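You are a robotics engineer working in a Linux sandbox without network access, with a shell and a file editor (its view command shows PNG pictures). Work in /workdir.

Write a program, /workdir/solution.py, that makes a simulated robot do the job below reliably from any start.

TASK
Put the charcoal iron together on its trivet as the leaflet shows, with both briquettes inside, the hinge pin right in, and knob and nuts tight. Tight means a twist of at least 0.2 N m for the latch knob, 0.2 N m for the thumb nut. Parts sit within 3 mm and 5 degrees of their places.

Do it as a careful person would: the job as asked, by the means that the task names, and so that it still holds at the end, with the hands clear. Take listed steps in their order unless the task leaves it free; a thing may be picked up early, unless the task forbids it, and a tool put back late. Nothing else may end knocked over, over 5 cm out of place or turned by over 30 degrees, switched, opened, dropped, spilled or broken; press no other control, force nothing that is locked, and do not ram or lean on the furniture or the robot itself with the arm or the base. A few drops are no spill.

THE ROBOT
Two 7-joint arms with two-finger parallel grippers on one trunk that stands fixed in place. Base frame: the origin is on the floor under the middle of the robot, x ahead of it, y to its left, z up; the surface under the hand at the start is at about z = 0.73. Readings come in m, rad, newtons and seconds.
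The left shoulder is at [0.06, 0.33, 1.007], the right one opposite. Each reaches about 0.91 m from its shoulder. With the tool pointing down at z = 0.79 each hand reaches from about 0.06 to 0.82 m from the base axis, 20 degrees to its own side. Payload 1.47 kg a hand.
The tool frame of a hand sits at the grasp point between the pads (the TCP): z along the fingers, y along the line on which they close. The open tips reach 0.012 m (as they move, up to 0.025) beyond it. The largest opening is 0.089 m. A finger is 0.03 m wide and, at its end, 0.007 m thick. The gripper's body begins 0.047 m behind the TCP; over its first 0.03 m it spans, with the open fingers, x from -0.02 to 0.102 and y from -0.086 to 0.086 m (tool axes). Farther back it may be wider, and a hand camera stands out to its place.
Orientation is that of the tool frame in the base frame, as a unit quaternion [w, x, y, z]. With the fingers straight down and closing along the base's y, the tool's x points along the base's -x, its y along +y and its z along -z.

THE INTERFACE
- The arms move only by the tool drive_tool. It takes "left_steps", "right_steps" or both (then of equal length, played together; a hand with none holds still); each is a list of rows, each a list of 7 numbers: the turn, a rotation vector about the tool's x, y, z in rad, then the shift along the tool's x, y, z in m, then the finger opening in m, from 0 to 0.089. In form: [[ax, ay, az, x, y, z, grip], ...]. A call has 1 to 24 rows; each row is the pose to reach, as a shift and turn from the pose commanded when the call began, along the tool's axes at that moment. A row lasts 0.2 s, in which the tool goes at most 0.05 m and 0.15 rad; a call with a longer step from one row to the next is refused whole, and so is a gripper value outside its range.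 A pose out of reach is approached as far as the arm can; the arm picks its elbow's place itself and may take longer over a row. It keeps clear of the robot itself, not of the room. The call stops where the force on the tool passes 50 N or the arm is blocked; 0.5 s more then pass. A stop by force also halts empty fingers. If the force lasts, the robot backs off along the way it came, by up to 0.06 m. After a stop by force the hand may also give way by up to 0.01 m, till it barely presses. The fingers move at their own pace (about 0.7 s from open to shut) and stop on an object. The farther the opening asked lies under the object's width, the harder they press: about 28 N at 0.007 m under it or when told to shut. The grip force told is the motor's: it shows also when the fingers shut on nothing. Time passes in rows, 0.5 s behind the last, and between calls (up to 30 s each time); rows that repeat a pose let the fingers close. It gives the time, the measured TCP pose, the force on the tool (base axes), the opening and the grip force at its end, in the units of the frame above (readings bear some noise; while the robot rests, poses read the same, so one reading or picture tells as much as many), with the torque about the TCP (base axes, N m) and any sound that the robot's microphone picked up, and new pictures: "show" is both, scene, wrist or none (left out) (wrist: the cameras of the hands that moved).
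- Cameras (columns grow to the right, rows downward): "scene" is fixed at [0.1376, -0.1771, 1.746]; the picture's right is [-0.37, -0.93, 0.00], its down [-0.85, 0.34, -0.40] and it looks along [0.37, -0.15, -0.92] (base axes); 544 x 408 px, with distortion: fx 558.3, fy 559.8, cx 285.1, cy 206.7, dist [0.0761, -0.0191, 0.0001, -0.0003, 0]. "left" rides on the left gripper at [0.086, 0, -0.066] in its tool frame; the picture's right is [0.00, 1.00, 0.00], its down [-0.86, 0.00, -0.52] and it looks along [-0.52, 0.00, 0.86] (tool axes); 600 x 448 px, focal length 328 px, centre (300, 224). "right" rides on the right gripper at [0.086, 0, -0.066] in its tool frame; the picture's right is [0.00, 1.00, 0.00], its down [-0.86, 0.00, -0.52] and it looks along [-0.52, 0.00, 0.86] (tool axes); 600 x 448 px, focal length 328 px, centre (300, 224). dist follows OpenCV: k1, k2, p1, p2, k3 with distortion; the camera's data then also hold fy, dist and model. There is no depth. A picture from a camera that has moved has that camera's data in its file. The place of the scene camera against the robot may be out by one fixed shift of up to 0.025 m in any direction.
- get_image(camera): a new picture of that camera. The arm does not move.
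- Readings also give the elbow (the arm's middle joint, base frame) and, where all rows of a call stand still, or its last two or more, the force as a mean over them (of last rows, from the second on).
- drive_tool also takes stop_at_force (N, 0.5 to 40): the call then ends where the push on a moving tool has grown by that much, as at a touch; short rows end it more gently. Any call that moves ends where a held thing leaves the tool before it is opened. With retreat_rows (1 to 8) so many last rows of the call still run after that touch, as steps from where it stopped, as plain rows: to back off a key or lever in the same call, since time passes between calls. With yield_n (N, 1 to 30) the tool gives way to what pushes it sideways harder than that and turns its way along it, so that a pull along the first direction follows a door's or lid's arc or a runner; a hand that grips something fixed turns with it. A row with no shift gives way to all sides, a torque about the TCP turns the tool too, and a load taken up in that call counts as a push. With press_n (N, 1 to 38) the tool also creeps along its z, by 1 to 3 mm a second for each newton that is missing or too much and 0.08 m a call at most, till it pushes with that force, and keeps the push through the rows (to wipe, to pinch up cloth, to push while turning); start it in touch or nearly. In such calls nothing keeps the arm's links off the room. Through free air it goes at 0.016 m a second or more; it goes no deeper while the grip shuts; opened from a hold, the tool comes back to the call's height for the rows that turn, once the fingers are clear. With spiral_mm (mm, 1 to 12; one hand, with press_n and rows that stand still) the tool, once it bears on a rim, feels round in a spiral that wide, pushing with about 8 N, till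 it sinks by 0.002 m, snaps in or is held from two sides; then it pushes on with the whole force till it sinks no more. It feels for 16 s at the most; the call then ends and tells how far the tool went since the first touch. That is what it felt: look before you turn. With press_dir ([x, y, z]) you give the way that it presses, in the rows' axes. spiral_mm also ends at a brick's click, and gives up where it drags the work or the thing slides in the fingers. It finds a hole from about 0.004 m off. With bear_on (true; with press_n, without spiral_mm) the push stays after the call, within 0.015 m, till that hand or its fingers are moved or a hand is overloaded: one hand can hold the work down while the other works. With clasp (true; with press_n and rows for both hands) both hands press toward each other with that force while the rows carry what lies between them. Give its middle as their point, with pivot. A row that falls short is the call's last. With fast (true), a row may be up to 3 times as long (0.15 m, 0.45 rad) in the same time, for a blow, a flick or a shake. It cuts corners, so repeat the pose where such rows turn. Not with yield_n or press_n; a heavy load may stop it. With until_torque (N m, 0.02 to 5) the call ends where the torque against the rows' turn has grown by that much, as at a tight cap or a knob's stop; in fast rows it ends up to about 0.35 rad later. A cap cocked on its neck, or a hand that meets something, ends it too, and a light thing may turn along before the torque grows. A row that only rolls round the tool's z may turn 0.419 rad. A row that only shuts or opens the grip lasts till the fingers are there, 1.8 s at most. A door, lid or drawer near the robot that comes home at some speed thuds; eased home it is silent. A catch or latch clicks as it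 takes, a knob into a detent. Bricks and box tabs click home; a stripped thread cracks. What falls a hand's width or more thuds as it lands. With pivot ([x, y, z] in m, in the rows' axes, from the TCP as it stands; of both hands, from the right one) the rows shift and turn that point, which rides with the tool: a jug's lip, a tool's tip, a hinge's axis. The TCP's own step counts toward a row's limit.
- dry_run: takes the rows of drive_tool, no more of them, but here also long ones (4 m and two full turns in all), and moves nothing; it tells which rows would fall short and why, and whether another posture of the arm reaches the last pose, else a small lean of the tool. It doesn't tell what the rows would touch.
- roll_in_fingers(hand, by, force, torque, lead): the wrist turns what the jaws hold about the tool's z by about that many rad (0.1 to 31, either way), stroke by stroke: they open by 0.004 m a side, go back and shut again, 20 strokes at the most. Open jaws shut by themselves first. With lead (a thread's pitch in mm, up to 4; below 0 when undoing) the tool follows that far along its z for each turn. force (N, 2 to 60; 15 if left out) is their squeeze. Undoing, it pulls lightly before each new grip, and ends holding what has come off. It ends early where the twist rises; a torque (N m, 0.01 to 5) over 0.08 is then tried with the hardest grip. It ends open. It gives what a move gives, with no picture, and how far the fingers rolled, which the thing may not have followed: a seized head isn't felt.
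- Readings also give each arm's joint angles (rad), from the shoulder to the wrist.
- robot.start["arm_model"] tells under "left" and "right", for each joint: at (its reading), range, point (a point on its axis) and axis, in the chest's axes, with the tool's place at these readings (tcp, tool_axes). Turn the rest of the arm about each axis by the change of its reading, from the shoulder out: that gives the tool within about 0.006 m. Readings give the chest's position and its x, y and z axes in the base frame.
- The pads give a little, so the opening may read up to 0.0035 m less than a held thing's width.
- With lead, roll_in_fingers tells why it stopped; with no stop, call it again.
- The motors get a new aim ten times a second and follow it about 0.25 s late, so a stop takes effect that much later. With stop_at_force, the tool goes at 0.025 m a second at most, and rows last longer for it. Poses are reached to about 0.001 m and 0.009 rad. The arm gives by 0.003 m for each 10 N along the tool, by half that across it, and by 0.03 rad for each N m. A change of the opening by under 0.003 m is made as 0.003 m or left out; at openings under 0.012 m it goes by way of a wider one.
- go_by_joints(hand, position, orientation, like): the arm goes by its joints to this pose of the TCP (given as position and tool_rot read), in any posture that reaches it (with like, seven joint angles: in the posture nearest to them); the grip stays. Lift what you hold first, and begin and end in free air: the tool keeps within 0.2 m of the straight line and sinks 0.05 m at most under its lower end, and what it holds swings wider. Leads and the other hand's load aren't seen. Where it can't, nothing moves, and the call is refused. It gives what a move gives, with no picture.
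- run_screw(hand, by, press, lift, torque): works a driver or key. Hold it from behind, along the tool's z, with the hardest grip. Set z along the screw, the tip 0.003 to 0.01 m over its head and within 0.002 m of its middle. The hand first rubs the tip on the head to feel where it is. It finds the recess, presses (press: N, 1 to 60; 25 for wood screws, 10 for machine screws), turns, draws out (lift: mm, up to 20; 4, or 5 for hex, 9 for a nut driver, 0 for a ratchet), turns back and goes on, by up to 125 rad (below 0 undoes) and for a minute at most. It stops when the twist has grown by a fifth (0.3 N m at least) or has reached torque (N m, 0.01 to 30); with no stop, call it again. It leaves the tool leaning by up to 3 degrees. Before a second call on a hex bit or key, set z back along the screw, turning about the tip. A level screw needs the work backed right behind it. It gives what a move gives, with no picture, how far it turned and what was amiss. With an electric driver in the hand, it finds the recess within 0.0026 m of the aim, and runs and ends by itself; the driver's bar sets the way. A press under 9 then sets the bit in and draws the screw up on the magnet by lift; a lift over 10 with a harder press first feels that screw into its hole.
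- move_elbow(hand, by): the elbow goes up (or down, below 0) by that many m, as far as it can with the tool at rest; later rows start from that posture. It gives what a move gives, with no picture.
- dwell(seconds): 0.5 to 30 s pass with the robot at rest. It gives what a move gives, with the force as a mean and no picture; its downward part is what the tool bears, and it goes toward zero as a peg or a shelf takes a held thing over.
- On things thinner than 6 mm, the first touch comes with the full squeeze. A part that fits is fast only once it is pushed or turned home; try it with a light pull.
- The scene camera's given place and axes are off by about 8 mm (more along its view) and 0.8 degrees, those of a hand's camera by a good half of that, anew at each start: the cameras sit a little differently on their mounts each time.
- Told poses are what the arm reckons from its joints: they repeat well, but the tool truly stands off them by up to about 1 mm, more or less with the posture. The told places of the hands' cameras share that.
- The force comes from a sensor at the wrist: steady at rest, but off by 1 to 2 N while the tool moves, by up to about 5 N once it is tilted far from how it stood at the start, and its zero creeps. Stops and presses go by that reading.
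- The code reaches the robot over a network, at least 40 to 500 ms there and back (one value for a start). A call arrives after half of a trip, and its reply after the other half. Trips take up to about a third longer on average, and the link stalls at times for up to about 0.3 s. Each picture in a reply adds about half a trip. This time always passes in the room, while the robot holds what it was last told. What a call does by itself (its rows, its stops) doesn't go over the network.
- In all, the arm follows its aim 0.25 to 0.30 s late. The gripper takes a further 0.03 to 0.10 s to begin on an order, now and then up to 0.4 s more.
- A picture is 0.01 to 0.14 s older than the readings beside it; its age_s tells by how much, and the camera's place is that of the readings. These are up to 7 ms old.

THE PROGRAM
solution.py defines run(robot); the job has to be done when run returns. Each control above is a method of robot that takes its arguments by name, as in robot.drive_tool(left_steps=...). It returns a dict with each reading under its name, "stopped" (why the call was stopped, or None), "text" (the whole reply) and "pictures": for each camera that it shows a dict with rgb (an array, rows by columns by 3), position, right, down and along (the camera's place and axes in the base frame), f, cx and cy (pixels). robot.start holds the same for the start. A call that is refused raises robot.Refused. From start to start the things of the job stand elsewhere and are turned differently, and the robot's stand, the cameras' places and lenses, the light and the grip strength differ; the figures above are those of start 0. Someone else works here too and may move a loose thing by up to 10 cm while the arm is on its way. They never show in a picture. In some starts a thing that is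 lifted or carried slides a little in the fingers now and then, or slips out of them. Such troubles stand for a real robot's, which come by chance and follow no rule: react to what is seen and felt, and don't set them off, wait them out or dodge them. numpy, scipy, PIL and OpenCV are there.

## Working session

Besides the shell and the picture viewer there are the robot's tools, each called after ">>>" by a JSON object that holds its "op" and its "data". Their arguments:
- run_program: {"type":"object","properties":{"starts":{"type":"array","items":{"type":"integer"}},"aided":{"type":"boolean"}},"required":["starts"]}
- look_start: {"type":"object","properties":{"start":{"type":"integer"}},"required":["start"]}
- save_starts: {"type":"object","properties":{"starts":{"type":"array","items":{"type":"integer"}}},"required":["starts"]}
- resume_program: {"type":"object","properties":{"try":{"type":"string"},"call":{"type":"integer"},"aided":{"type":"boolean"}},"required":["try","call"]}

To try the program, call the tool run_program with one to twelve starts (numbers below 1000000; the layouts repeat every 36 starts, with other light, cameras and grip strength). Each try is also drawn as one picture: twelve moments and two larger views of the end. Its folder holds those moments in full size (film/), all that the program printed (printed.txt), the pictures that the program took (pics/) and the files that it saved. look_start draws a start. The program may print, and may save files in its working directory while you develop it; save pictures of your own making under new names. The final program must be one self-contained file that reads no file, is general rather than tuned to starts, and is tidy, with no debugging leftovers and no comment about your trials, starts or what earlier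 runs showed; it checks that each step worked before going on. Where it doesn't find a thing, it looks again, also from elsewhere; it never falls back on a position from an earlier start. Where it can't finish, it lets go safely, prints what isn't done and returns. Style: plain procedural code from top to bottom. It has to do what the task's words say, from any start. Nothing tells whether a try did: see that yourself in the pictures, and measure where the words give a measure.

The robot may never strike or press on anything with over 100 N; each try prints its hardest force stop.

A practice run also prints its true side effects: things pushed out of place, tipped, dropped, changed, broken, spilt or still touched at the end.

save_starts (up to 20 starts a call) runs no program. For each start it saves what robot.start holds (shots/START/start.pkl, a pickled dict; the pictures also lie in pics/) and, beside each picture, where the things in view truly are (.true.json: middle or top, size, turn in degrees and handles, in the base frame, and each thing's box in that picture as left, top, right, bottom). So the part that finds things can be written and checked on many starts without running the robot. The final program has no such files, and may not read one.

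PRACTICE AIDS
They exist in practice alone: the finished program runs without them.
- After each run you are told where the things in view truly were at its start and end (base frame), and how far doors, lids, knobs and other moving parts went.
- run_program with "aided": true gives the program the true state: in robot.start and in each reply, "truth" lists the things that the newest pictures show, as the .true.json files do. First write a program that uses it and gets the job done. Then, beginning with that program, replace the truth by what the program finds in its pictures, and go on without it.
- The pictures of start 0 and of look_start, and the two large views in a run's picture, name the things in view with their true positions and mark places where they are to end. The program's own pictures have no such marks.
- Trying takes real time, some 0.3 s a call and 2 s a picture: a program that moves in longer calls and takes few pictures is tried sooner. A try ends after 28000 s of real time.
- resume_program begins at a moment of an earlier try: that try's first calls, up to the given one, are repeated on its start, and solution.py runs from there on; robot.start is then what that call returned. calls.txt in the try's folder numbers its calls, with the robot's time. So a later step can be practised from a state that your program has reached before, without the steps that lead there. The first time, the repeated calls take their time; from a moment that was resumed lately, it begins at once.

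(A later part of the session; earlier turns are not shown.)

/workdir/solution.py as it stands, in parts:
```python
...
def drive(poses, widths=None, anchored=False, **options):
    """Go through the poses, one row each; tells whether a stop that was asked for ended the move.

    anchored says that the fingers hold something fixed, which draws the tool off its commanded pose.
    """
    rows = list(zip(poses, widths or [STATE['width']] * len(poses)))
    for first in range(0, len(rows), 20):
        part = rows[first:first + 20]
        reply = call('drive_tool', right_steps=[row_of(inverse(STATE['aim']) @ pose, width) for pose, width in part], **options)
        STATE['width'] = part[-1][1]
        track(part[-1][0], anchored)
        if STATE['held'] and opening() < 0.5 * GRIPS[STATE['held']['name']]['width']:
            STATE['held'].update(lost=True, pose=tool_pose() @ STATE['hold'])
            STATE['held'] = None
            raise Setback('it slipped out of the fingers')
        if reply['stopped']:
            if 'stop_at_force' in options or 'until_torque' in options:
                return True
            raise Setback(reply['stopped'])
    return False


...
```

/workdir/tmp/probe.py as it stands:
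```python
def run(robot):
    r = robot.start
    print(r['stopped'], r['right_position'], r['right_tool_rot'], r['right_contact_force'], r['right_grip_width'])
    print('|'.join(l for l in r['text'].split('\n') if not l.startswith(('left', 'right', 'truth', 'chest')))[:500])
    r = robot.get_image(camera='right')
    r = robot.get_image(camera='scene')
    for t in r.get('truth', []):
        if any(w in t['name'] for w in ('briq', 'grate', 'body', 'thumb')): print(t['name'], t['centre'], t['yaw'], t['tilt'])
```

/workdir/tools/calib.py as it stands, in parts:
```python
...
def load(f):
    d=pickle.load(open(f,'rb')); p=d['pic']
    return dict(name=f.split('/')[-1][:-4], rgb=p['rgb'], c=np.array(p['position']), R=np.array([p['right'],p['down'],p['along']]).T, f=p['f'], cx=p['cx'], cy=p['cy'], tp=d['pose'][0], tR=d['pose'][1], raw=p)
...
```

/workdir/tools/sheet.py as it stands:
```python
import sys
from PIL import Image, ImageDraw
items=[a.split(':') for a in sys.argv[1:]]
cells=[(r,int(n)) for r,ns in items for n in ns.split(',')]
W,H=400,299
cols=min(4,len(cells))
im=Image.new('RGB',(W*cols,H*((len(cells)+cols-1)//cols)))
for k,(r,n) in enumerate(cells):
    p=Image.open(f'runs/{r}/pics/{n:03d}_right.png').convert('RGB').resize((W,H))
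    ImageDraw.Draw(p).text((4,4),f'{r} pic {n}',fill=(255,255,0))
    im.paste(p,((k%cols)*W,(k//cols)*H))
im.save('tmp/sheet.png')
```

>>> {"op": "resume_program", "data": {"try": "050_start728", "call": 459, "aided": true}}

```text
start 728: the program ran to its end; ended at 868 s after 2 calls; force stops 1, the hardest at 50 N; side effects: none; picture: runs/054_start728/film.png
truly, at the start (base frame, m): fire grate middle [0.6, -0.112, 0.754], turned 172.0 degrees; charcoal briquette middle [0.353, 0.034, 0.748], turned 13.0 degrees; charcoal briquette middle [0.427, -0.122, 0.748], turned 60.0 degrees; iron lid middle [0.661, -0.355, 0.783], turned -86.0 degrees; hinge pin middle [0.538, -0.57, 0.746], turned -90.0 degrees; handle pillar middle [0.375, -0.325, 0.758], turned 23.0 degrees; handle pillar middle [0.348, -0.518, 0.758], turned 49.0 degrees; wooden handle middle [0.382, -0.599, 0.743], turned -145.0 degrees; latch knob middle [0.48, -0.497, 0.753], turned -102.0 degrees; thumb nut middle [0.463, -0.43, 0.739], turned -98.0 degrees; thumb nut middle [0.403, -0.47, 0.737], turned 176.0 degrees; pressure screw middle [0.555, 0.065, 0.767], turned -90.0 degrees; wing nut middle [0.485, 0.095, 0.749], turned -90.0 degrees; crank middle [0.372, 0.13, 0.741], turned 0.0 degrees; charcoal iron body middle [0.51, -0.293, 0.791], turned -90.0 degrees; spacer tube middle [0.63, 0.05, 0.764], turned -90.0 degrees
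truly, at the end (base frame, m): fire grate middle [0.509, -0.284, 0.783], turned -92.0 degrees; charcoal briquette middle [0.518, -0.239, 0.788], turned -27.0 degrees; charcoal briquette middle [0.522, -0.319, 0.788], turned 39.0 degrees; iron lid middle [0.51, -0.293, 0.866], turned -91.0 degrees; hinge pin middle [0.504, -0.194, 0.822], turned -91.0 degrees; handle pillar middle [0.51, -0.33, 0.852], turned 21.0 degrees; handle pillar middle [0.511, -0.231, 0.852], turned 66.0 degrees; wooden handle middle [0.511, -0.28, 0.893], turned 89.0 degrees; latch knob middle [0.509, -0.376, 0.839], turned 169.0 degrees; thumb nut middle [0.463, -0.43, 0.739], turned -98.0 degrees; thumb nut middle [0.403, -0.47, 0.737], turned 176.0 degrees; charcoal iron body middle [0.51, -0.293, 0.791], turned -91.0 degrees; lower roller middle [0.454, 0.426, 0.759], turned -180.0 degrees; wing nut middle [0.485, 0.18, 0.749], turned -90.0 degrees; crank middle [0.372, 0.13, 0.741], turned 0.0 degrees; leaflet middle [0.844, -0.193, 0.863], turned -87.0 degrees
None [0.4673, -0.4063, 0.8802] [-0.053, -0.375, 0.922, -0.082] [-0.8, -1.2, -0.1] 0.0402
time: 867.2|stops so far: 1, the hardest at 50 N
fire grate [0.509, -0.284, 0.783] -92.0 0
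charcoal briquette [0.518, -0.239, 0.788] -27.0 0
charcoal briquette [0.522, -0.319, 0.788] 39.0 0
thumb nut [0.463, -0.43, 0.739] -98.0 14
thumb nut [0.403, -0.47, 0.737] 176.0 0
charcoal iron body [0.51, -0.293, 0.791] -91.0 0
```

```bash
cd /workdir && cp tmp/final_044.py solution.py
```

```text
(no output)
```

View /workdir/runs/053_start728/pics/514_right.png

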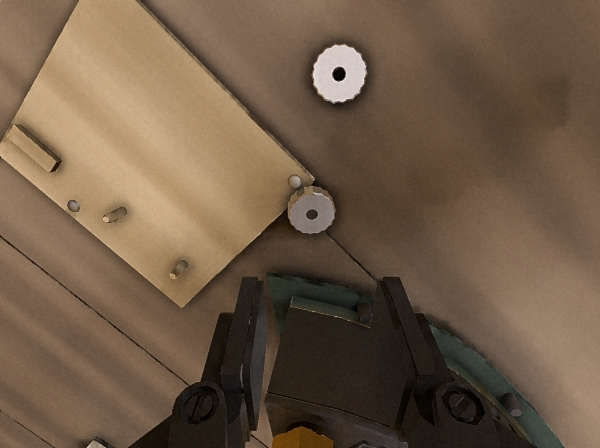

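```bash
cd /workdir && python3 - <<'E'
L=[l.split() for l in open('/workdir/runs/050_start728/calls.txt')]
t=[float(l[1]) for l in L]
print(' '.join((f'[{i+1}]' if (i+1)%10==0 else '')+f'{t[i]-t[i-1]:.1f}' for i in range(150,460)))
E
awk '/==== 3/,/==== 9/' runs/051_start728/trace.txt | grep "====\|work_in\|lower\|turn_home\|ELBOW" | cut -c1-150; python3 tools/sheet.py 050_start728:164,175,179,181,186,190,220,226
```

```text
1.5 3.1 1.8 1.9 1.0 3.6 1.6 0.9 1.5 [160]4.7 1.2 1.1 3.9 1.5 1.4 1.6 1.1 4.6 1.0 [170]1.0 1.5 1.5 1.0 3.4 0.9 1.5 3.1 1.8 1.9 [180]1.0 1.7 1.5 2.0 2.5 1.6 0.9 3.2 0.9 2.0 [190]2.1 1.0 1.5 5.1 1.1 1.1 4.7 1.2 1.6 1.5 [200]1.2 4.7 4.8 1.6 1.3 1.8 1.7 1.1 4.0 1.9 [210]1.0 1.7 1.0 3.4 0.9 1.4 3.2 1.7 2.0 0.9 [220]2.2 2.4 1.0 1.0 2.3 1.0 2.4 4.4 0.9 1.6 [230]3.6 1.0 1.1 3.1 0.9 1.2 3.3 2.3 1.6 1.2 [240]1.5 2.1 1.3 1.6 1.9 1.4 1.5 2.0 1.3 1.6 [250]1.9 1.4 1.6 1.9 1.4 1.5 2.0 1.3 1.6 1.9 [260]1.4 1.5 2.0 1.5 1.6 1.9 1.4 1.5 2.0 1.3 [270]1.6 1.9 1.4 1.5 2.0 1.3 1.5 2.0 1.5 1.6 [280]1.9 1.4 1.6 1.9 1.4 1.5 2.0 1.3 1.6 1.9 [290]1.6 1.5 2.0 1.3 1.5 2.0 1.3 1.6 1.9 1.4 [300]1.5 2.0 1.3 1.5 2.0 1.5 1.6 1.9 1.4 1.5 [310]2.0 1.8 1.5 2.0 1.3 1.6 1.9 1.4 1.5 1.9 [320]1.4 1.6 1.9 1.4 1.5 2.0 1.3 1.6 1.9 1.4 [330]1.5 1.9 1.4 1.5 2.0 1.3 1.6 1.9 1.4 1.5 [340]2.0 1.3 1.6 1.9 1.4 1.7 1.4 1.3 1.4 1.3 [350]2.0 1.5 1.2 2.1 2.4 1.1 3.8 1.7 0.9 1.8 [360]0.9 3.4 0.9 1.4 3.2 1.5 1.9 1.0 2.6 2.5 [370]1.5 1.0 2.1 1.0 2.1 1.1 1.0 1.7 4.7 1.0 [380]1.1 2.1 1.0 1.1 4.8 4.0 1.6 1.5 1.6 1.2 [390]4.1 1.0 1.7 1.2 0.9 3.4 0.9 1.5 3.1 1.7 [400]2.0 0.9 3.0 1.5 1.0 2.1 0.9 2.2 1.1 1.0 [410]1.7 4.8 0.9 1.1 2.2 1.0 1.1 4.7 4.1 1.5 [420]1.5 1.5 1.2 3.7 2.2 0.9 1.8 1.0 3.4 0.9 [430]1.5 3.1 1.6 1.9 1.0 2.4 2.6 1.9 1.0 2.1 [440]0.9 2.1 1.2 0.9 1.8 4.8 0.9 1.2 2.3 0.9 [450]1.2 3.6 1.6 1.6 1.5 1.2 4.8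 3.2 0.9 1.8 [460]2.1
 125   253 carry_out ==== 3 lid
 147   294 work_in -> short 0.0 calls 5 moved [-0.4 -0.2 -7.7]
 149   299 work_in -> short 0.0 calls 2 moved [ -0.1  -0.2 -10.9]
 151   302 lower -> 0.1
 153   305 carry_out ==== 4 pin
 177   355 work_in -> short 0.0 calls 3 moved [29.9 -0.1 -0.1]
 187   377 carry_out ==== 5 knob
 209   423 work_in -> short 0.0 calls 2 moved [ 0.5 -0.1 -6.9]
 338   628 turn_home -> yaw 48 rest -0.01: 0.23 0.30 0.26 0.22 0.19 0.15 0.10 0.06 0.02 0.09 0.16 0.23 0.28 0.23 0.23 0.14 0.11
 345   641 turn_home -> yaw 79 rest -0.01: 0.23 0.30 0.26 0.22 0.19 0.15 0.10 0.06 0.02 0.09 0.16 0.23 0.28 0.23 0.23 0.14 0.11 0.28 0.25 0.16 0.15
 347   644 carry_out ==== 6 pillar
 371   689 work_in -> short 0.0 calls 3 moved [ 0.1 -0.1 -8. ]
 377   704 work_in -> short 0.0 calls 6 moved [  0.    0.1 -89.4]
 379   707 lower -> 0.1
 381   710 carry_out ==== 7 pillar
 404   752 work_in -> short 0.0 calls 3 moved [-0.  -0.1 -7.4]
 407   762 work_in -> short 0.0 calls 3 moved [  0.4  -0.2 -89.2]
 409   766 lower -> 0.3
 411   768 carry_out ==== 8 handle
 435   814 work_in -> short 0.0 calls 3 moved [-0.   0.3 -7.6]
 437   819 work_in -> short 0.0 calls 2 moved [  0.7   0.  -33.3]
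 439   822 lower -> 0.2
 441   825 carry_out ==== 9 nut
```

View /workdir/tmp/sheet.png

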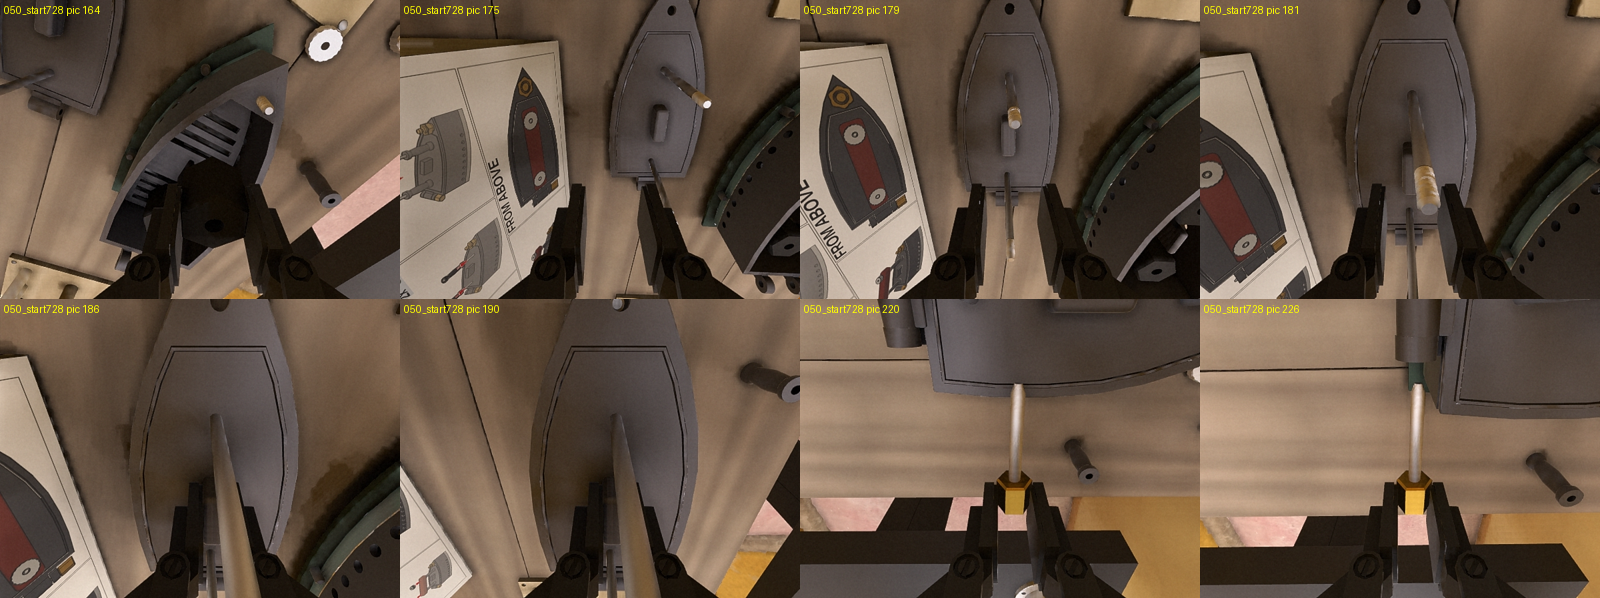

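```bash
cd /workdir && cp tmp/probe.py solution.py
```

```text
(no output)
```

>>> {"op": "resume_program", "data": {"try": "050_start728", "call": 345, "aided": true}}

```text
start 728: the program ran to its end; ended at 654 s after 2 calls; force stops 1, the hardest at 50 N; side effects: ci latch is still touched; picture: runs/055_start728/film.png
truly, at the start (base frame, m): fire grate middle [0.6, -0.112, 0.754], turned 172.0 degrees; charcoal briquette middle [0.353, 0.034, 0.748], turned 13.0 degrees; charcoal briquette middle [0.427, -0.122, 0.748], turned 60.0 degrees; iron lid middle [0.661, -0.355, 0.783], turned -86.0 degrees; hinge pin middle [0.538, -0.57, 0.746], turned -90.0 degrees; handle pillar middle [0.375, -0.325, 0.758], turned 23.0 degrees; handle pillar middle [0.348, -0.518, 0.758], turned 49.0 degrees; wooden handle middle [0.382, -0.599, 0.743], turned -145.0 degrees; latch knob middle [0.48, -0.497, 0.753], turned -102.0 degrees; thumb nut middle [0.463, -0.43, 0.739], turned -98.0 degrees; thumb nut middle [0.403, -0.47, 0.737], turned 176.0 degrees; pressure screw middle [0.555, 0.065, 0.767], turned -90.0 degrees; wing nut middle [0.485, 0.095, 0.749], turned -90.0 degrees; crank middle [0.372, 0.13, 0.741], turned 0.0 degrees; charcoal iron body middle [0.51, -0.293, 0.791], turned -90.0 degrees; spacer tube middle [0.63, 0.05, 0.764], turned -90.0 degrees
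truly, at the end (base frame, m): fire grate middle [0.509, -0.284, 0.783], turned -92.0 degrees; charcoal briquette middle [0.518, -0.239, 0.788], turned -27.0 degrees; charcoal briquette middle [0.522, -0.319, 0.788], turned 39.0 degrees; iron lid middle [0.51, -0.293, 0.866], turned -91.0 degrees; hinge pin middle [0.505, -0.194, 0.822], turned -91.0 degrees; handle pillar middle [0.375, -0.325, 0.758], turned 23.0 degrees; wooden handle middle [0.382, -0.599, 0.743], turned -145.0 degrees; latch knob middle [0.509, -0.376, 0.839], turned 176.0 degrees; thumb nut middle [0.463, -0.43, 0.739], turned -98.0 degrees; thumb nut middle [0.403, -0.47, 0.737], turned 176.0 degrees; charcoal iron body middle [0.51, -0.293, 0.791], turned -91.0 degrees; lower roller middle [0.454, 0.426, 0.759], turned -180.0 degrees; leaflet middle [0.844, -0.193, 0.863], turned -87.0 degrees; wing nut middle [0.485, 0.18, 0.749], turned -90.0 degrees; crank middle [0.372, 0.13, 0.741], turned 0.0 degrees; thick washer middle [0.565, 0.195, 0.749], turned -90.0 degrees
stopped in row 4 (right hand): the torque grew by the amount asked; the commanded pose is now the measured one [0.5092, -0.3744, 0.8532] [0.002, -0.494, 0.869, 0.0] [0.2, -1.2, 0.7] 0.0265
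time: 652.9|stops so far: 1, the hardest at 50 N|stopped in row 4 (right hand): the torque grew by the amount asked; the commanded pose is now the measured one
fire grate [0.509, -0.284, 0.783] -92.0 0
charcoal briquette [0.518, -0.239, 0.788] -27.0 0
charcoal briquette [0.522, -0.319, 0.788] 39.0 0
thumb nut [0.463, -0.43, 0.739] -98.0 14
thumb nut [0.403, -0.47, 0.737] 176.0 0
charcoal iron body [0.51, -0.293, 0.791] -91.0 0
```

```bash
cd /workdir && cp tmp/final_044.py solution.py
```

```text
(no output)
```

```bash
cd /workdir && cp tmp/probe.py solution.py; sed -n 172,188p runs/051_start728/moves.txt | cut -c1-215
```

```text
172 341.5 push_pin/hover/travel 4 [ 413.5 -193.3  883.1] y179.9 t0.2 F [ 0.1 -1.  -0.3] T [0.14, 0.02, 0.0] w17.9 28.6 el-23/345 j-3,-11,23,143,6,48,16 
173 343.6 push_pin/hover/travel/feel/move 7 [ 413.1 -193.8  855.8] y180.0 t0.1 F [ 0.2 -1.  -0.3] T [0.15, 0.05, 0.0] w17.9 28.1 el-17/345 j-3,-8,24,145,5,42,17 
174 344.6 push_pin/hover/take_view 1 [ 413.2 -193.8  856.1] y180.0 t0.1 F [ 0.3 -1.1 -0.3] T [0.16, 0.06, 0.0] w17.9 28.7 el-17/345 j-3,-8,24,145,5,42,17 
175 346.1 push_pin/work_in/move 2 [ 415.1 -193.3  845.4] y180.0 t0.1 F [ 0.1 -1.  -0.3] T [0.15, 0.03, 0.0] w17.9 28.3 el-13/344 j-3,-6,24,145,4,40,18 
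176 350.9 push_pin/work_in/move 20 [ 430.5 -193.8  845.4] y180.0 t0.2 F [ 0.  -0.4 -0.7] T [0.19, 0.02, 0.04] w17.9 28.5 el-6/342 j-3,-3,24,142,2,41,19 
177 355.4 push_pin/work_in/move 19 [ 444.8 -193.4  845.5] y180.0 t0.4 F [ 0.2 -1.1 -0.5] T [0.16, 0.03, 0.0] w17.9 28.4 el-1/341 j-4,-1,23,140,-0,41,20 
178 357.0 push_pin/set_grip 3 [ 444.5 -193.4  845.5] y180.0 t0.4 F [ 0. -1.  0.] T [0.15, 0.0, 0.01] w22.2 0.2 el-1/341 j-4,-1,23,140,-0,41,20 
179 358.5 push_pin/shift/move 4 [ 427.1 -193.2  845.6] y180.0 t0.5 F [ 0.3 -1.   0.2] T [0.14, 0.05, 0.0] w22.2 0.0 el-8/344 j-3,-4,24,143,2,40,19 
180 359.6 push_pin/move 2 [ 427.1 -177.6  842.3] y180.0 t0.1 F [-0.1 -1.   0. ] T [0.15, -0.01, 0.01] w22.2 0.1 el-5/345 j-2,-2,25,142,2,40,21 
181 364.4 push_pin/feel/move 20 [ 440.7 -177.1  842.6] y180.0 t0.2 F [ 0.  -1.   0.1] T [0.15, 0.0, 0.0] w22.2 0.1 el1/342 j-3,0,25,139,0,41,22 
182 366.6 push_pin/feel/move 20 [ 445.1 -177.   841.8] y180.0 t0.2 F [ 0.1 -1.1  0.1] T [0.17, 0.04, 0.0] w22.2 0.1 el2/342 j-3,1,24,139,-1,41,22 stopped in row 7 (right hand): the force on the tool changed by as mu
183 371.2 push_pin/feel/move 20 [ 455.3 -177.   842.2] y180.0 t0.2 F [ 0.1 -1.1 -0.1] T [0.17, 0.04, 0.0] w22.2 0.1 el6/342 j-3,3,24,137,-2,41,22 stopped in row 19 (right hand): the force on the tool changed by as m
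184 372.5 push_pin/feel/move 8 [ 455.2 -177.   842. ] y180.0 t0.2 F [ 0.1 -1.1 -0.2] T [0.16, 0.04, 0.0] w22.2 0.1 el6/342 j-3,3,24,137,-2,41,22 stopped in row 3 (right hand): the force on the tool changed by as muc
185 374.3 push_pin/feel/move 8 [ 455.5 -177.   842.5] y180.0 t0.2 F [-0.6 -1.2  0.1] T [0.16, 0.06, -0.02] w22.6 0.2 el6/342 j-3,3,24,136,-2,41,22 stopped in row 5 (right hand): the force on the tool changed by as m
186 375.9 push_pin/feel/move 8 [ 455.5 -177.   842.3] y180.0 t0.2 F [-0.7 -1.4  0.4] T [0.2, 0.02, -0.01] w22.2 0.0 el6/342 j-3,3,24,136,-2,41,22 stopped in row 4 (right hand): the force on the tool changed by as mu
187 377.0 push_pin/shift/move 2 [ 447.9 -177.5  842.3] y180.0 t0.2 F [ 0.3 -1.2 -0.2] T [0.18, 0.05, 0.0] w22.2 0.2 el3/343 j-3,1,24,138,-1,41,22 
188 380.8 fetch/approach/travel 11 [ 458.1 -334.   911. ] y190.3 t0.2 F [ 0.  -1.3 -0.1] T [0.18, 0.01, 0.0] w39.8 0.0 el-9/333 j-11,-10,10,137,2,52,-12 
```

>>> {"op": "resume_program", "data": {"try": "050_start728", "call": 200, "aided": true}}

```text
start 728: the program ran to its end; ended at 402 s after 2 calls; force stops 1, the hardest at 50 N; side effects: none; picture: runs/056_start728/film.png
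truly, at the start (base frame, m): fire grate middle [0.6, -0.112, 0.754], turned 172.0 degrees; charcoal briquette middle [0.353, 0.034, 0.748], turned 13.0 degrees; charcoal briquette middle [0.427, -0.122, 0.748], turned 60.0 degrees; iron lid middle [0.661, -0.355, 0.783], turned -86.0 degrees; hinge pin middle [0.538, -0.57, 0.746], turned -90.0 degrees; handle pillar middle [0.375, -0.325, 0.758], turned 23.0 degrees; handle pillar middle [0.348, -0.518, 0.758], turned 49.0 degrees; wooden handle middle [0.382, -0.599, 0.743], turned -145.0 degrees; latch knob middle [0.48, -0.497, 0.753], turned -102.0 degrees; thumb nut middle [0.463, -0.43, 0.739], turned -98.0 degrees; thumb nut middle [0.403, -0.47, 0.737], turned 176.0 degrees; pressure screw middle [0.555, 0.065, 0.767], turned -90.0 degrees; wing nut middle [0.485, 0.095, 0.749], turned -90.0 degrees; crank middle [0.372, 0.13, 0.741], turned 0.0 degrees; charcoal iron body middle [0.51, -0.293, 0.791], turned -90.0 degrees; spacer tube middle [0.63, 0.05, 0.764], turned -90.0 degrees
truly, at the end (base frame, m): fire grate middle [0.509, -0.284, 0.783], turned -91.0 degrees; charcoal briquette middle [0.518, -0.239, 0.788], turned -27.0 degrees; charcoal briquette middle [0.522, -0.319, 0.788], turned 39.0 degrees; iron lid middle [0.51, -0.293, 0.866], turned -91.0 degrees; hinge pin middle [0.481, -0.193, 0.821], turned -92.0 degrees; handle pillar middle [0.375, -0.325, 0.758], turned 23.0 degrees; handle pillar middle [0.348, -0.518, 0.758], turned 49.0 degrees; wooden handle middle [0.382, -0.599, 0.743], turned -145.0 degrees; latch knob middle [0.48, -0.497, 0.753], turned -102.0 degrees; thumb nut middle [0.463, -0.43, 0.739], turned -98.0 degrees; thumb nut middle [0.403, -0.47, 0.737], turned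 176.0 degrees; charcoal iron body middle [0.51, -0.292, 0.791], turned -91.0 degrees; pressure screw middle [0.555, 0.065, 0.767], turned -90.0 degrees; wing nut middle [0.485, 0.095, 0.749], turned -90.0 degrees; spacer tube middle [0.63, 0.05, 0.764], turned -90.0 degrees; crank middle [0.372, 0.13, 0.741], turned 0.0 degrees
None [0.4283, -0.1759, 0.8419] [0.0, 1.0, -0.009, -0.002] [0.1, -1.4, -0.2] 0.0222
time: 401.6|stops so far: 1, the hardest at 50 N
fire grate [0.509, -0.284, 0.783] -91.0 0
charcoal briquette [0.518, -0.239, 0.788] -27.0 0
charcoal briquette [0.522, -0.319, 0.788] 39.0 0
thumb nut [0.463, -0.43, 0.739] -98.0 14
thumb nut [0.403, -0.47, 0.737] 176.0 0
charcoal iron body [0.51, -0.292, 0.791] -91.0 0
```

```bash
cd /workdir && cp tmp/final_044.py solution.py
```

```text
(no output)
```

```bash
cd /workdir && sed -i "s/'thumb'/'pin', 'lid'/" tmp/probe.py && cp tmp/probe.py solution.py
```

```text
(no output)
```

>>> {"op": "resume_program", "data": {"try": "050_start728", "call": 192, "aided": true}}

```text
start 728: the program ran to its end; ended at 385 s after 2 calls; force stops 1, the hardest at 50 N; side effects: ci pin is still touched; picture: runs/057_start728/film.png
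truly, at the start (base frame, m): fire grate middle [0.6, -0.112, 0.754], turned 172.0 degrees; charcoal briquette middle [0.353, 0.034, 0.748], turned 13.0 degrees; charcoal briquette middle [0.427, -0.122, 0.748], turned 60.0 degrees; iron lid middle [0.661, -0.355, 0.783], turned -86.0 degrees; hinge pin middle [0.538, -0.57, 0.746], turned -90.0 degrees; handle pillar middle [0.375, -0.325, 0.758], turned 23.0 degrees; handle pillar middle [0.348, -0.518, 0.758], turned 49.0 degrees; wooden handle middle [0.382, -0.599, 0.743], turned -145.0 degrees; latch knob middle [0.48, -0.497, 0.753], turned -102.0 degrees; thumb nut middle [0.463, -0.43, 0.739], turned -98.0 degrees; thumb nut middle [0.403, -0.47, 0.737], turned 176.0 degrees; pressure screw middle [0.555, 0.065, 0.767], turned -90.0 degrees; wing nut middle [0.485, 0.095, 0.749], turned -90.0 degrees; crank middle [0.372, 0.13, 0.741], turned 0.0 degrees; charcoal iron body middle [0.51, -0.293, 0.791], turned -90.0 degrees; spacer tube middle [0.63, 0.05, 0.764], turned -90.0 degrees
truly, at the end (base frame, m): fire grate middle [0.509, -0.284, 0.783], turned -91.0 degrees; charcoal briquette middle [0.518, -0.238, 0.788], turned -27.0 degrees; charcoal briquette middle [0.522, -0.319, 0.788], turned 39.0 degrees; iron lid middle [0.51, -0.293, 0.866], turned -91.0 degrees; hinge pin middle [0.452, -0.194, 0.823], turned -91.0 degrees; handle pillar middle [0.375, -0.325, 0.758], turned 23.0 degrees; handle pillar middle [0.348, -0.518, 0.758], turned 49.0 degrees; wooden handle middle [0.382, -0.599, 0.743], turned -145.0 degrees; latch knob middle [0.48, -0.497, 0.753], turned -102.0 degrees; thumb nut middle [0.463, -0.43, 0.739], turned -98.0 degrees; thumb nut middle [0.403, -0.47, 0.737], turned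 176.0 degrees; charcoal iron body middle [0.51, -0.292, 0.791], turned -91.0 degrees; pressure screw middle [0.555, 0.065, 0.767], turned -90.0 degrees; wing nut middle [0.485, 0.095, 0.749], turned -90.0 degrees; spacer tube middle [0.63, 0.05, 0.764], turned -90.0 degrees; crank middle [0.372, 0.13, 0.741], turned 0.0 degrees
None [0.4171, -0.1922, 0.8433] [-0.003, 1.0, -0.01, 0.002] [-0.1, -1.2, -0.5] 0.0179
time: 384.1|stops so far: 1, the hardest at 50 N
fire grate [0.509, -0.284, 0.783] -91.0 0
charcoal briquette [0.518, -0.238, 0.788] -27.0 0
charcoal briquette [0.522, -0.319, 0.788] 39.0 0
iron lid [0.51, -0.293, 0.866] -91.0 0
hinge pin [0.452, -0.194, 0.823] -91.0 90
charcoal iron body [0.51, -0.292, 0.791] -91.0 0
```

>>> {"op": "resume_program", "data": {"try": "050_start728", "call": 193, "aided": true}}

```text
start 728: the program ran to its end; ended at 390 s after 2 calls; force stops 0; side effects: ci pin is still touched; picture: runs/058_start728/film.png
truly, at the start (base frame, m): fire grate middle [0.6, -0.112, 0.754], turned 172.0 degrees; charcoal briquette middle [0.353, 0.034, 0.748], turned 13.0 degrees; charcoal briquette middle [0.427, -0.122, 0.748], turned 60.0 degrees; iron lid middle [0.661, -0.355, 0.783], turned -86.0 degrees; hinge pin middle [0.538, -0.57, 0.746], turned -90.0 degrees; handle pillar middle [0.375, -0.325, 0.758], turned 23.0 degrees; handle pillar middle [0.348, -0.518, 0.758], turned 49.0 degrees; wooden handle middle [0.382, -0.599, 0.743], turned -145.0 degrees; latch knob middle [0.48, -0.497, 0.753], turned -102.0 degrees; thumb nut middle [0.463, -0.43, 0.739], turned -98.0 degrees; thumb nut middle [0.403, -0.47, 0.737], turned 176.0 degrees; pressure screw middle [0.555, 0.065, 0.767], turned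 -90.0 degrees; wing nut middle [0.485, 0.095, 0.749], turned -90.0 degrees; crank middle [0.372, 0.13, 0.741], turned 0.0 degrees; charcoal iron body middle [0.51, -0.293, 0.791], turned -90.0 degrees; spacer tube middle [0.63, 0.05, 0.764], turned -90.0 degrees
truly, at the end (base frame, m): iron lid middle [0.51, -0.293, 0.866], turned -91.0 degrees; hinge pin middle [0.468, -0.193, 0.822], turned -91.0 degrees; handle pillar middle [0.375, -0.325, 0.758], turned 23.0 degrees; handle pillar middle [0.348, -0.518, 0.758], turned 49.0 degrees; wooden handle middle [0.382, -0.599, 0.743], turned -145.0 degrees; latch knob middle [0.48, -0.497, 0.753], turned -102.0 degrees; thumb nut middle [0.463, -0.43, 0.739], turned -98.0 degrees; thumb nut middle [0.403, -0.47, 0.737], turned 176.0 degrees; charcoal iron body middle [0.51, -0.292, 0.791], turned -91.0 degrees; pressure screw middle [0.555, 0.065, 0.767], turned -90.0 degrees; wing nut middle [0.485, 0.095, 0.749], turned -90.0 degrees; spacer tube middle [0.63, 0.05, 0.764], turned -90.0 degrees; crank middle [0.372, 0.13, 0.741], turned 0.0 degrees; upper roller middle [0.374, 0.44, 0.759], turned -180.0 degrees; spacer tube middle [0.63, 0.1, 0.764], turned -90.0 degrees; thick washer middle [0.565, 0.135, 0.749], turned -90.0 degrees
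stopped in row 20 (right hand): the force on the tool changed by as much as was asked; the commanded pose now lies on the row's line, as far along as the tool got [0.4329, -0.1924, 0.8427] [-0.003, 1.0, -0.008, 0.002] [-0.7, 1.2, -0.2] 0.0179
time: 389.2|stops so far: 1, the hardest at 50 N|stopped in row 20 (right hand): the force on the tool changed by as much as was asked; the commanded pose now lies on the row's line, as far along as the tool got
iron lid [0.51, -0.293, 0.866] -91.0 0
hinge pin [0.468, -0.193, 0.822] -91.0 90
charcoal iron body [0.51, -0.292, 0.791] -91.0 0
```

```bash
cd /workdir && cp tmp/final_044.py solution.py
```

```text
(no output)
```

```bash
cd /workdir && cp tmp/probe.py solution.py; sed -n 132,153p runs/051_start728/moves.txt | cut -c1-135
```

```text
132 266.0 fetch/approach/feel/move 12 [ 660.9 -341.7  808.9] y94.6 t0.3 F [ 0.  -0.7 -0.1] T [0.1, 0.01, 0.0] w29.6 0.0 el23/296 j-10,3
133 266.9 fetch/approach/take_view 1 [ 661.  -341.7  809.2] y94.6 t0.3 F [ 0.1 -0.8 -0.1] T [0.12, 0.02, 0.0] w29.6 0.1 el23/296 j-10,3
134 268.4 fetch/approach/move 2 [ 660.4 -341.7  800.9] y94.1 t0.3 F [ 0.1 -0.6 -0.2] T [0.09, 0.01, 0.0] w29.6 0.0 el23/297 j-10,37,10,
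135 271.6 fetch/approach/feel/move 12 [ 660.6 -341.9  768.6] y94.1 t0.3 F [ 0.1 -0.6 -0.1] T [0.09, 0.02, 0.0] w29.6 0.1 el23/297 j-9,4
136 273.1 fetch/pick_up/set_grip 3 [ 660.6 -342.   768.8] y94.6 t0.3 F [ 0.1 -0.6  0.1] T [0.09, 0.01, 0.01] w12.1 28.1 el23/297 j-9,40
137 275.1 fetch/pick_up/feel/move 6 [ 660.8 -342.2  788.9] y94.6 t0.3 F [ 0.2 -0.5 -6.6] T [0.06, 0.03, 0.0] w12.1 28.0 el22/298 j-9,38
138 276.0 fetch/take_view 1 [ 660.7 -342.1  788.6] y94.6 t0.3 F [ 0.  -0.5 -6.6] T [0.06, 0.0, 0.0] w12.1 27.8 el22/298 j-9,38,10,95,-8
139 278.8 close_lid/find_hole/hover/travel 8 [ 577.3 -307.8  888.4] y91.9 t0.3 F [ 0.2 -0.6 -6.3] T [0.09, 0.02, -0.01] w12.1 27.7 el13
140 280.4 close_lid/find_hole/hover/travel 4 [ 510.5 -280.2  888.7] y90.5 t0.4 F [-0.5 -0.6 -6.4] T [0.09, -0.04, 0.0] w12.1 27.9 el3/3
141 281.9 close_lid/find_hole/hover/travel/feel/move 4 [ 510.9 -280.2  877.2] y90.5 t0.4 F [ 0.  -1.  -6.2] T [0.14, 0.01, 0.01] w12.1 
142 282.9 close_lid/find_hole/hover/take_view 1 [ 510.9 -280.2  877.3] y90.5 t0.4 F [ 0.  -0.9 -6.2] T [0.12, 0.01, 0.01] w12.1 28.3 el
143 284.3 close_lid/find_hole/work_in/move 2 [ 509.8 -280.6  870.7] y90.5 t0.4 F [ 0.  -0.8 -6.1] T [0.11, 0.0, 0.0] w12.1 28.1 el5/327
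144 288.6 close_lid/find_hole/work_in/move 20 [ 510.1 -280.8  863.5] y90.5 t0.4 F [ 0.3 -0.6 -6.2] T [0.13, 0.02, 0.02] w12.1 27.9 el6/
145 289.6 close_lid/find_hole/work_in/shift/move 1 [ 510.2 -280.8  865.9] y90.5 t0.4 F [ 0.  -0.4 -6.3] T [0.1, 0.0, 0.0] w12.1 28.1 el
146 290.7 close_lid/find_hole/work_in/move 2 [ 510.2 -280.8  865.9] y90.5 t0.4 F [ 0.1 -0.5 -6.5] T [0.12, 0.0, 0.0] w12.1 28.1 el6/326
147 293.7 close_lid/find_hole/work_in/move 11 [ 510.1 -280.7  862.6] y90.5 t0.4 F [ 0.3 -0.5 -6.2] T [0.13, 0.02, 0.02] w12.1 28.0 el6/
148 294.8 close_lid/lower/work_in/move 2 [ 510.1 -280.7  862.6] y90.5 t0.3 F [ 0.3 -0.6 -6.3] T [0.15, 0.02, 0.01] w12.1 27.9 el6/327 j
149 299.0 close_lid/lower/work_in/move 20 [ 510.  -280.8  851.4] y90.5 t0.2 F [ 0.2 -0.5 -5.8] T [0.16, 0.02, 0.02] w12.1 28.3 el6/327 
150 300.4 close_lid/lower/feel/move 8 [ 509.9 -280.8  851.4] y90.5 t0.3 F [ 0.2 -0.7 -5.4] T [0.19, 0.0, 0.01] w12.1 28.0 el7/326 j-6,6
151 301.9 close_lid/lower/feel/move 8 [ 510.  -280.9  851.4] y90.5 t0.3 F [-0.1 -0.8 -5.5] T [0.18, -0.03, 0.01] w12.1 28.1 el7/326 j-6
152 303.4 close_lid/let_go/set_grip 3 [ 509.9 -280.9  851.4] y90.5 t0.3 F [ 0.  -1.  -0.1] T [0.15, 0.01, 0.0] w27.7 0.0 el7/326 j-6,6,
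153 304.6 close_lid/let_go/back_off/move 2 [ 509.3 -280.1  861.6] y90.5 t0.3 F [ 0.4 -0.9  0.1] T [0.13, 0.05, 0.0] w27.7 0.1 el6/326 j
```

>>> {"op": "resume_program", "data": {"try": "050_start728", "call": 163, "aided": true}}

```text
start 728: the program ran to its end; ended at 334 s after 2 calls; force stops 0; side effects: ci lid is still touched; picture: runs/059_start728/film.png
truly, at the start (base frame, m): fire grate middle [0.6, -0.112, 0.754], turned 172.0 degrees; charcoal briquette middle [0.353, 0.034, 0.748], turned 13.0 degrees; charcoal briquette middle [0.427, -0.122, 0.748], turned 60.0 degrees; iron lid middle [0.661, -0.355, 0.783], turned -86.0 degrees; hinge pin middle [0.538, -0.57, 0.746], turned -90.0 degrees; handle pillar middle [0.375, -0.325, 0.758], turned 23.0 degrees; handle pillar middle [0.348, -0.518, 0.758], turned 49.0 degrees; wooden handle middle [0.382, -0.599, 0.743], turned -145.0 degrees; latch knob middle [0.48, -0.497, 0.753], turned -102.0 degrees; thumb nut middle [0.463, -0.43, 0.739], turned -98.0 degrees; thumb nut middle [0.403, -0.47, 0.737], turned 176.0 degrees; pressure screw middle [0.555, 0.065, 0.767], turned -90.0 degrees; wing nut middle [0.485, 0.095, 0.749], turned -90.0 degrees; crank middle [0.372, 0.13, 0.741], turned 0.0 degrees; charcoal iron body middle [0.51, -0.293, 0.791], turned -90.0 degrees; spacer tube middle [0.63, 0.05, 0.764], turned -90.0 degrees
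truly, at the end (base frame, m): fire grate middle [0.511, -0.285, 0.783], turned -90.0 degrees; charcoal briquette middle [0.51, -0.236, 0.788], turned -30.0 degrees; charcoal briquette middle [0.51, -0.318, 0.788], turned 30.0 degrees; iron lid middle [0.51, -0.293, 0.866], turned -91.0 degrees; hinge pin middle [0.538, -0.57, 0.746], turned -90.0 degrees; handle pillar middle [0.375, -0.325, 0.758], turned 23.0 degrees; handle pillar middle [0.348, -0.518, 0.758], turned 49.0 degrees; wooden handle middle [0.382, -0.599, 0.743], turned -145.0 degrees; latch knob middle [0.48, -0.497, 0.753], turned -102.0 degrees; thumb nut middle [0.463, -0.43, 0.739], turned -98.0 degrees; thumb nut middle [0.403, -0.47, 0.737], turned 176.0 degrees; charcoal iron body middle [0.51, -0.293, 0.791], turned -90.0 degrees; leaflet middle [0.844, -0.193, 0.863], turned -87.0 degrees; pressure screw middle [0.555, 0.065, 0.767], turned -90.0 degrees; spacer tube middle [0.63, 0.05, 0.764], turned -90.0 degrees; lower roller middle [0.454, 0.426, 0.759], turned -180.0 degrees
stopped in row 16 (right hand): the force on the tool changed by as much as was asked; the commanded pose now lies on the row's line, as far along as the tool got [0.5097, -0.281, 0.8517] [0.001, -0.706, 0.708, 0.002] [-0.1, -0.7, -5.4] 0.0121
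time: 333.4|stopped in row 16 (right hand): the force on the tool changed by as much as was asked; the commanded pose now lies on the row's line, as far along as the tool got
fire grate [0.511, -0.285, 0.783] -90.0 0
charcoal briquette [0.51, -0.236, 0.788] -30.0 0
charcoal briquette [0.51, -0.318, 0.788] 30.0 0
iron lid [0.51, -0.293, 0.866] -91.0 0
hinge pin [0.538, -0.57, 0.746] -90.0 90
charcoal iron body [0.51, -0.293, 0.791] -90.0 0
```

```bash
cd /workdir && cp tmp/final_044.py solution.py
```

```text
(no output)
```

```bash
cd /workdir && cp tmp/probe.py solution.py; sed -n 154,171p runs/051_start728/moves.txt | cut -c1-175; sed -n 164,192p runs/050_start728/calls.txt | sed 's/ drive_tool//' | tr '\n' ';'
```

```text
154 307.5 fetch/approach/travel 10 [ 507.5 -391.2  957.1] y131.3 t0.1 F [ 0.3 -0.5  0.7] T [0.07, 0.04, 0.0] w33.5 0.0 el-1/320 j-11,-3,3,122,0,61,41 
155 310.2 fetch/approach/travel 9 [ 503.4 -520.1  883.4] y179.5 t0.2 F [ 0.1 -0.6 -0.2] T [0.08, 0.02, 0.0] w33.5 0.0 el-1/288 j-21,8,-2,121,0,50,-23 
156 311.2 fetch/approach/take_view 1 [ 503.1 -519.9  883.5] y179.4 t0.1 F [ 0.  -0.8  0. ] T [0.12, 0.01, 0.0] w33.5 0.1 el-2/289 j-21,8,-2,122,0,50,-23 
157 312.9 fetch/approach/travel 4 [ 502.7 -569.6  859.2] y180.0 t0.1 F [ 0.2 -0.4  0.4] T [0.05, 0.03, 0.0] w33.5 0.0 el-5/269 j-24,14,-4,118,1,48,-29 
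158 313.9 fetch/approach/take_view 1 [ 502.7 -569.7  859.2] y180.0 t0.2 F [ 0.3 -0.7  0. ] T [0.1, 0.05, 0.0] w33.5 0.0 el-5/270 j-24,14,-4,118,1,48,-29 
159 317.3 fetch/approach/feel/move 12 [ 502.6 -569.4  808.1] y180.0 t0.1 F [ 0.1 -0.6  0.1] T [0.1, 0.01, 0.0] w33.5 0.1 el-6/259 j-24,19,-4,120,2,41,-30 
160 318.3 fetch/approach/take_view 1 [ 502.8 -569.5  808.5] y180.0 t0.2 F [ 0.2 -0.8  0.3] T [0.12, 0.04, 0.0] w33.5 0.1 el-6/259 j-24,19,-4,120,2,41,-30 
161 319.7 fetch/approach/move 2 [ 502.9 -569.4  800.9] y180.0 t0.2 F [ 0.2 -0.8  0.1] T [0.12, 0.03, -0.01] w33.5 0.2 el-6/258 j-24,20,-4,120,2,39,-30 
162 322.8 fetch/approach/feel/move 12 [ 503.5 -569.8  768.9] y180.0 t0.2 F [ 0.  -0.9  0.2] T [0.13, 0.0, 0.0] w33.5 0.1 el-8/250 j-25,24,-4,121,3,35,-30 
163 324.4 fetch/pick_up/set_grip 3 [ 503.5 -569.9  769. ] y180.0 t0.2 F [ 0.  -1.3  0.1] T [0.16, -0.01, -0.01] w17.9 27.6 el-8/250 j-25,24,-4,121,3,35,-30 
164 326.3 fetch/pick_up/feel/move 6 [ 502.8 -569.3  788.6] y180.0 t0.2 F [ 0.2 -1.2 -0.6] T [0.17, 0.03, 0.0] w17.9 27.7 el-7/256 j-24,22,-4,121,2,38,-30 
165 327.3 fetch/take_view 1 [ 502.8 -569.2  788.5] y180.0 t0.2 F [ 0.2 -1.1 -0.4] T [0.17, 0.04, 0.0] w17.9 27.8 el-7/256 j-24,22,-4,121,2,38,-30 
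166 329.5 push_pin/hover/travel 6 [ 485.6 -509.7  855.9] y180.0 t0.2 F [-0.1 -1.1 -0.5] T [0.17, -0.01, 0.0] w17.9 27.9 el-2/291 j-20,7,-3,128,0,45,-23 
167 331.8 push_pin/hover/travel 8 [ 447.5 -375.4  931.6] y180.0 t0.2 F [ 0.2 -0.7 -0.4] T [0.11, 0.04, 0.0] w17.9 27.9 el-5/330 j-12,-13,5,136,1,56,-8 
168 334.6 push_pin/hover/travel 9 [ 413.6 -248.4  882.6] y180.0 t0.5 F [ 0.2 -1.3 -0.4] T [0.19, 0.04, 0.0] w17.9 28.2 el-21/339 j-3,-14,16,147,5,47,9 
169 335.5 push_pin/hover/take_view 1 [ 413.7 -248.6  882.8] y180.0 t0.5 F [ 0.1 -1.2 -0.4] T [0.18, 0.02, 0.01] w17.9 27.9 el-21/339 j-3,-14,16,147,5,47,9 
170 338.6 push_pin/hover/travel 11 [ 412.8 -137.8  881.9] y180.0 t0.5 F [ 0.2 -1.3 -0.4] T [0.2, 0.04, 0.01] w17.9 27.8 el-17/348 j-0,-7,29,139,5,47,25 
171 339.5 push_pin/hover/take_view 1 [ 413.  -138.7  882. ] y180.0 t0.5 F [ 0.1 -1.3 -0.2] T [0.19, 0.03, 0.0] w17.9 27.9 el-17/348 j-0,-7,28,139,5,47,25 
164 334.9 s;165 336.3 s;166 337.9 s;167 339.0 s;168 343.6 s;169 344.6 s;170 345.6 s;171 347.1 s move_elbow;172 348.6 s;173 349.6 s;174 353.0 s;175 353.9 s;176 355.4 s;177 358.5 s;178 360.3 s;179 362.2 s;180 363.2 s;181 364.9 s move_elbow;182 366.4 s;183 368.4 s;184 370.9 s;185 372.5 s;186 373.4 s;187 376.6 s;188 377.5 s;189 379.5 s;190 381.6 s;191 382.6 s;192 384.1 s;
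```

>>> {"op": "resume_program", "data": {"try": "050_start728", "call": 171, "aided": true}}

```text
start 728: the program ran to its end; ended at 348 s after 2 calls; force stops 1, the hardest at 50 N; side effects: none; picture: runs/060_start728/film.png
truly, at the start (base frame, m): fire grate middle [0.6, -0.112, 0.754], turned 172.0 degrees; charcoal briquette middle [0.353, 0.034, 0.748], turned 13.0 degrees; charcoal briquette middle [0.427, -0.122, 0.748], turned 60.0 degrees; iron lid middle [0.661, -0.355, 0.783], turned -86.0 degrees; hinge pin middle [0.538, -0.57, 0.746], turned -90.0 degrees; handle pillar middle [0.375, -0.325, 0.758], turned 23.0 degrees; handle pillar middle [0.348, -0.518, 0.758], turned 49.0 degrees; wooden handle middle [0.382, -0.599, 0.743], turned -145.0 degrees; latch knob middle [0.48, -0.497, 0.753], turned -102.0 degrees; thumb nut middle [0.463, -0.43, 0.739], turned -98.0 degrees; thumb nut middle [0.403, -0.47, 0.737], turned 176.0 degrees; pressure screw middle [0.555, 0.065, 0.767], turned -90.0 degrees; wing nut middle [0.485, 0.095, 0.749], turned -90.0 degrees; crank middle [0.372, 0.13, 0.741], turned 0.0 degrees; charcoal iron body middle [0.51, -0.293, 0.791], turned -90.0 degrees; spacer tube middle [0.63, 0.05, 0.764], turned -90.0 degrees
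truly, at the end (base frame, m): iron lid middle [0.51, -0.293, 0.866], turned -91.0 degrees; hinge pin middle [0.538, -0.57, 0.746], turned -90.0 degrees; handle pillar middle [0.375, -0.325, 0.758], turned 23.0 degrees; handle pillar middle [0.348, -0.518, 0.758], turned 49.0 degrees; wooden handle middle [0.382, -0.599, 0.743], turned -145.0 degrees; latch knob middle [0.48, -0.497, 0.753], turned -102.0 degrees; thumb nut middle [0.463, -0.43, 0.739], turned -98.0 degrees; thumb nut middle [0.403, -0.47, 0.737], turned 176.0 degrees; charcoal iron body middle [0.51, -0.292, 0.791], turned -91.0 degrees; upper roller middle [0.374, 0.44, 0.759], turned -180.0 degrees; lower roller middle [0.454, 0.426, 0.759], turned -180.0 degrees; wing nut middle [0.485, 0.18, 0.749], turned -90.0 degrees; crank middle [0.372, 0.13, 0.741], turned 0.0 degrees; thick washer middle [0.565, 0.195, 0.749], turned -90.0 degrees
None [0.5036, -0.5192, 0.8823] [-0.002, 1.0, 0.003, 0.001] [0.1, -1.0, 0.2] 0.0335
time: 347.1|stops so far: 1, the hardest at 50 N
iron lid [0.51, -0.293, 0.866] -91.0 0
hinge pin [0.538, -0.57, 0.746] -90.0 90
charcoal iron body [0.51, -0.292, 0.791] -91.0 0
```

```bash
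cd /workdir && cp tmp/final_044.py solution.py
```

```text
(no output)
```

```bash
cd /workdir && sed -i "s/r\['right_grip_width'\])/r['right_grip_width'], r['right_elbow'], r['right_joint angles'])/" tmp/probe.py && cp tmp/probe.py solution.py; python3 -c "
import json
for n in (190,203,206): print(json.load(open(f'runs/050_start728/pics/{n}_right.json'))['position'])"
```

```text
[0.5107, -0.3681, 0.9425]
[0.5903, -0.5183, 0.9483]
[0.5905, -0.5678, 0.923]
```

>>> {"op": "resume_program", "data": {"try": "050_start728", "call": 167, "aided": true}}

```text
start 728: the program ran to its end; ended at 340 s after 2 calls; force stops 1, the hardest at 50 N; side effects: none; picture: runs/061_start728/film.png
truly, at the start (base frame, m): fire grate middle [0.6, -0.112, 0.754], turned 172.0 degrees; charcoal briquette middle [0.353, 0.034, 0.748], turned 13.0 degrees; charcoal briquette middle [0.427, -0.122, 0.748], turned 60.0 degrees; iron lid middle [0.661, -0.355, 0.783], turned -86.0 degrees; hinge pin middle [0.538, -0.57, 0.746], turned -90.0 degrees; handle pillar middle [0.375, -0.325, 0.758], turned 23.0 degrees; handle pillar middle [0.348, -0.518, 0.758], turned 49.0 degrees; wooden handle middle [0.382, -0.599, 0.743], turned -145.0 degrees; latch knob middle [0.48, -0.497, 0.753], turned -102.0 degrees; thumb nut middle [0.463, -0.43, 0.739], turned -98.0 degrees; thumb nut middle [0.403, -0.47, 0.737], turned 176.0 degrees; pressure screw middle [0.555, 0.065, 0.767], turned -90.0 degrees; wing nut middle [0.485, 0.095, 0.749], turned -90.0 degrees; crank middle [0.372, 0.13, 0.741], turned 0.0 degrees; charcoal iron body middle [0.51, -0.293, 0.791], turned -90.0 degrees; spacer tube middle [0.63, 0.05, 0.764], turned -90.0 degrees
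truly, at the end (base frame, m): iron lid middle [0.51, -0.293, 0.866], turned -91.0 degrees; hinge pin middle [0.538, -0.57, 0.746], turned -90.0 degrees; handle pillar middle [0.375, -0.325, 0.758], turned 23.0 degrees; handle pillar middle [0.348, -0.518, 0.758], turned 49.0 degrees; wooden handle middle [0.382, -0.599, 0.743], turned -145.0 degrees; latch knob middle [0.48, -0.497, 0.753], turned -102.0 degrees; thumb nut middle [0.403, -0.47, 0.737], turned 176.0 degrees; charcoal iron body middle [0.51, -0.292, 0.791], turned -91.0 degrees; leaflet middle [0.844, -0.193, 0.863], turned -87.0 degrees; upper roller middle [0.374, 0.44, 0.759], turned -180.0 degrees; pressure screw middle [0.555, 0.065, 0.767], turned -90.0 degrees; spacer tube middle [0.63, 0.05, 0.764], turned -90.0 degrees; lower roller middle [0.454, 0.426, 0.759], turned -180.0 degrees; wing nut middle [0.485, 0.095, 0.749], turned -90.0 degrees; spacer tube middle [0.63, 0.1, 0.764], turned -90.0 degrees; wing nut middle [0.485, 0.18, 0.749], turned -90.0 degrees
None [0.5093, -0.2814, 0.8612] [0.002, 0.708, -0.706, -0.003] [0.3, -1.2, 0.0] 0.0277 [0.1302, -0.1979, 1.2639] [-1.705, -0.468, 1.744, 2.225, 0.592, 0.929, 1.241]
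time: 339.0|stops so far: 1, the hardest at 50 N
iron lid [0.51, -0.293, 0.866] -91.0 0
hinge pin [0.538, -0.57, 0.746] -90.0 90
charcoal iron body [0.51, -0.292, 0.791] -91.0 0
```

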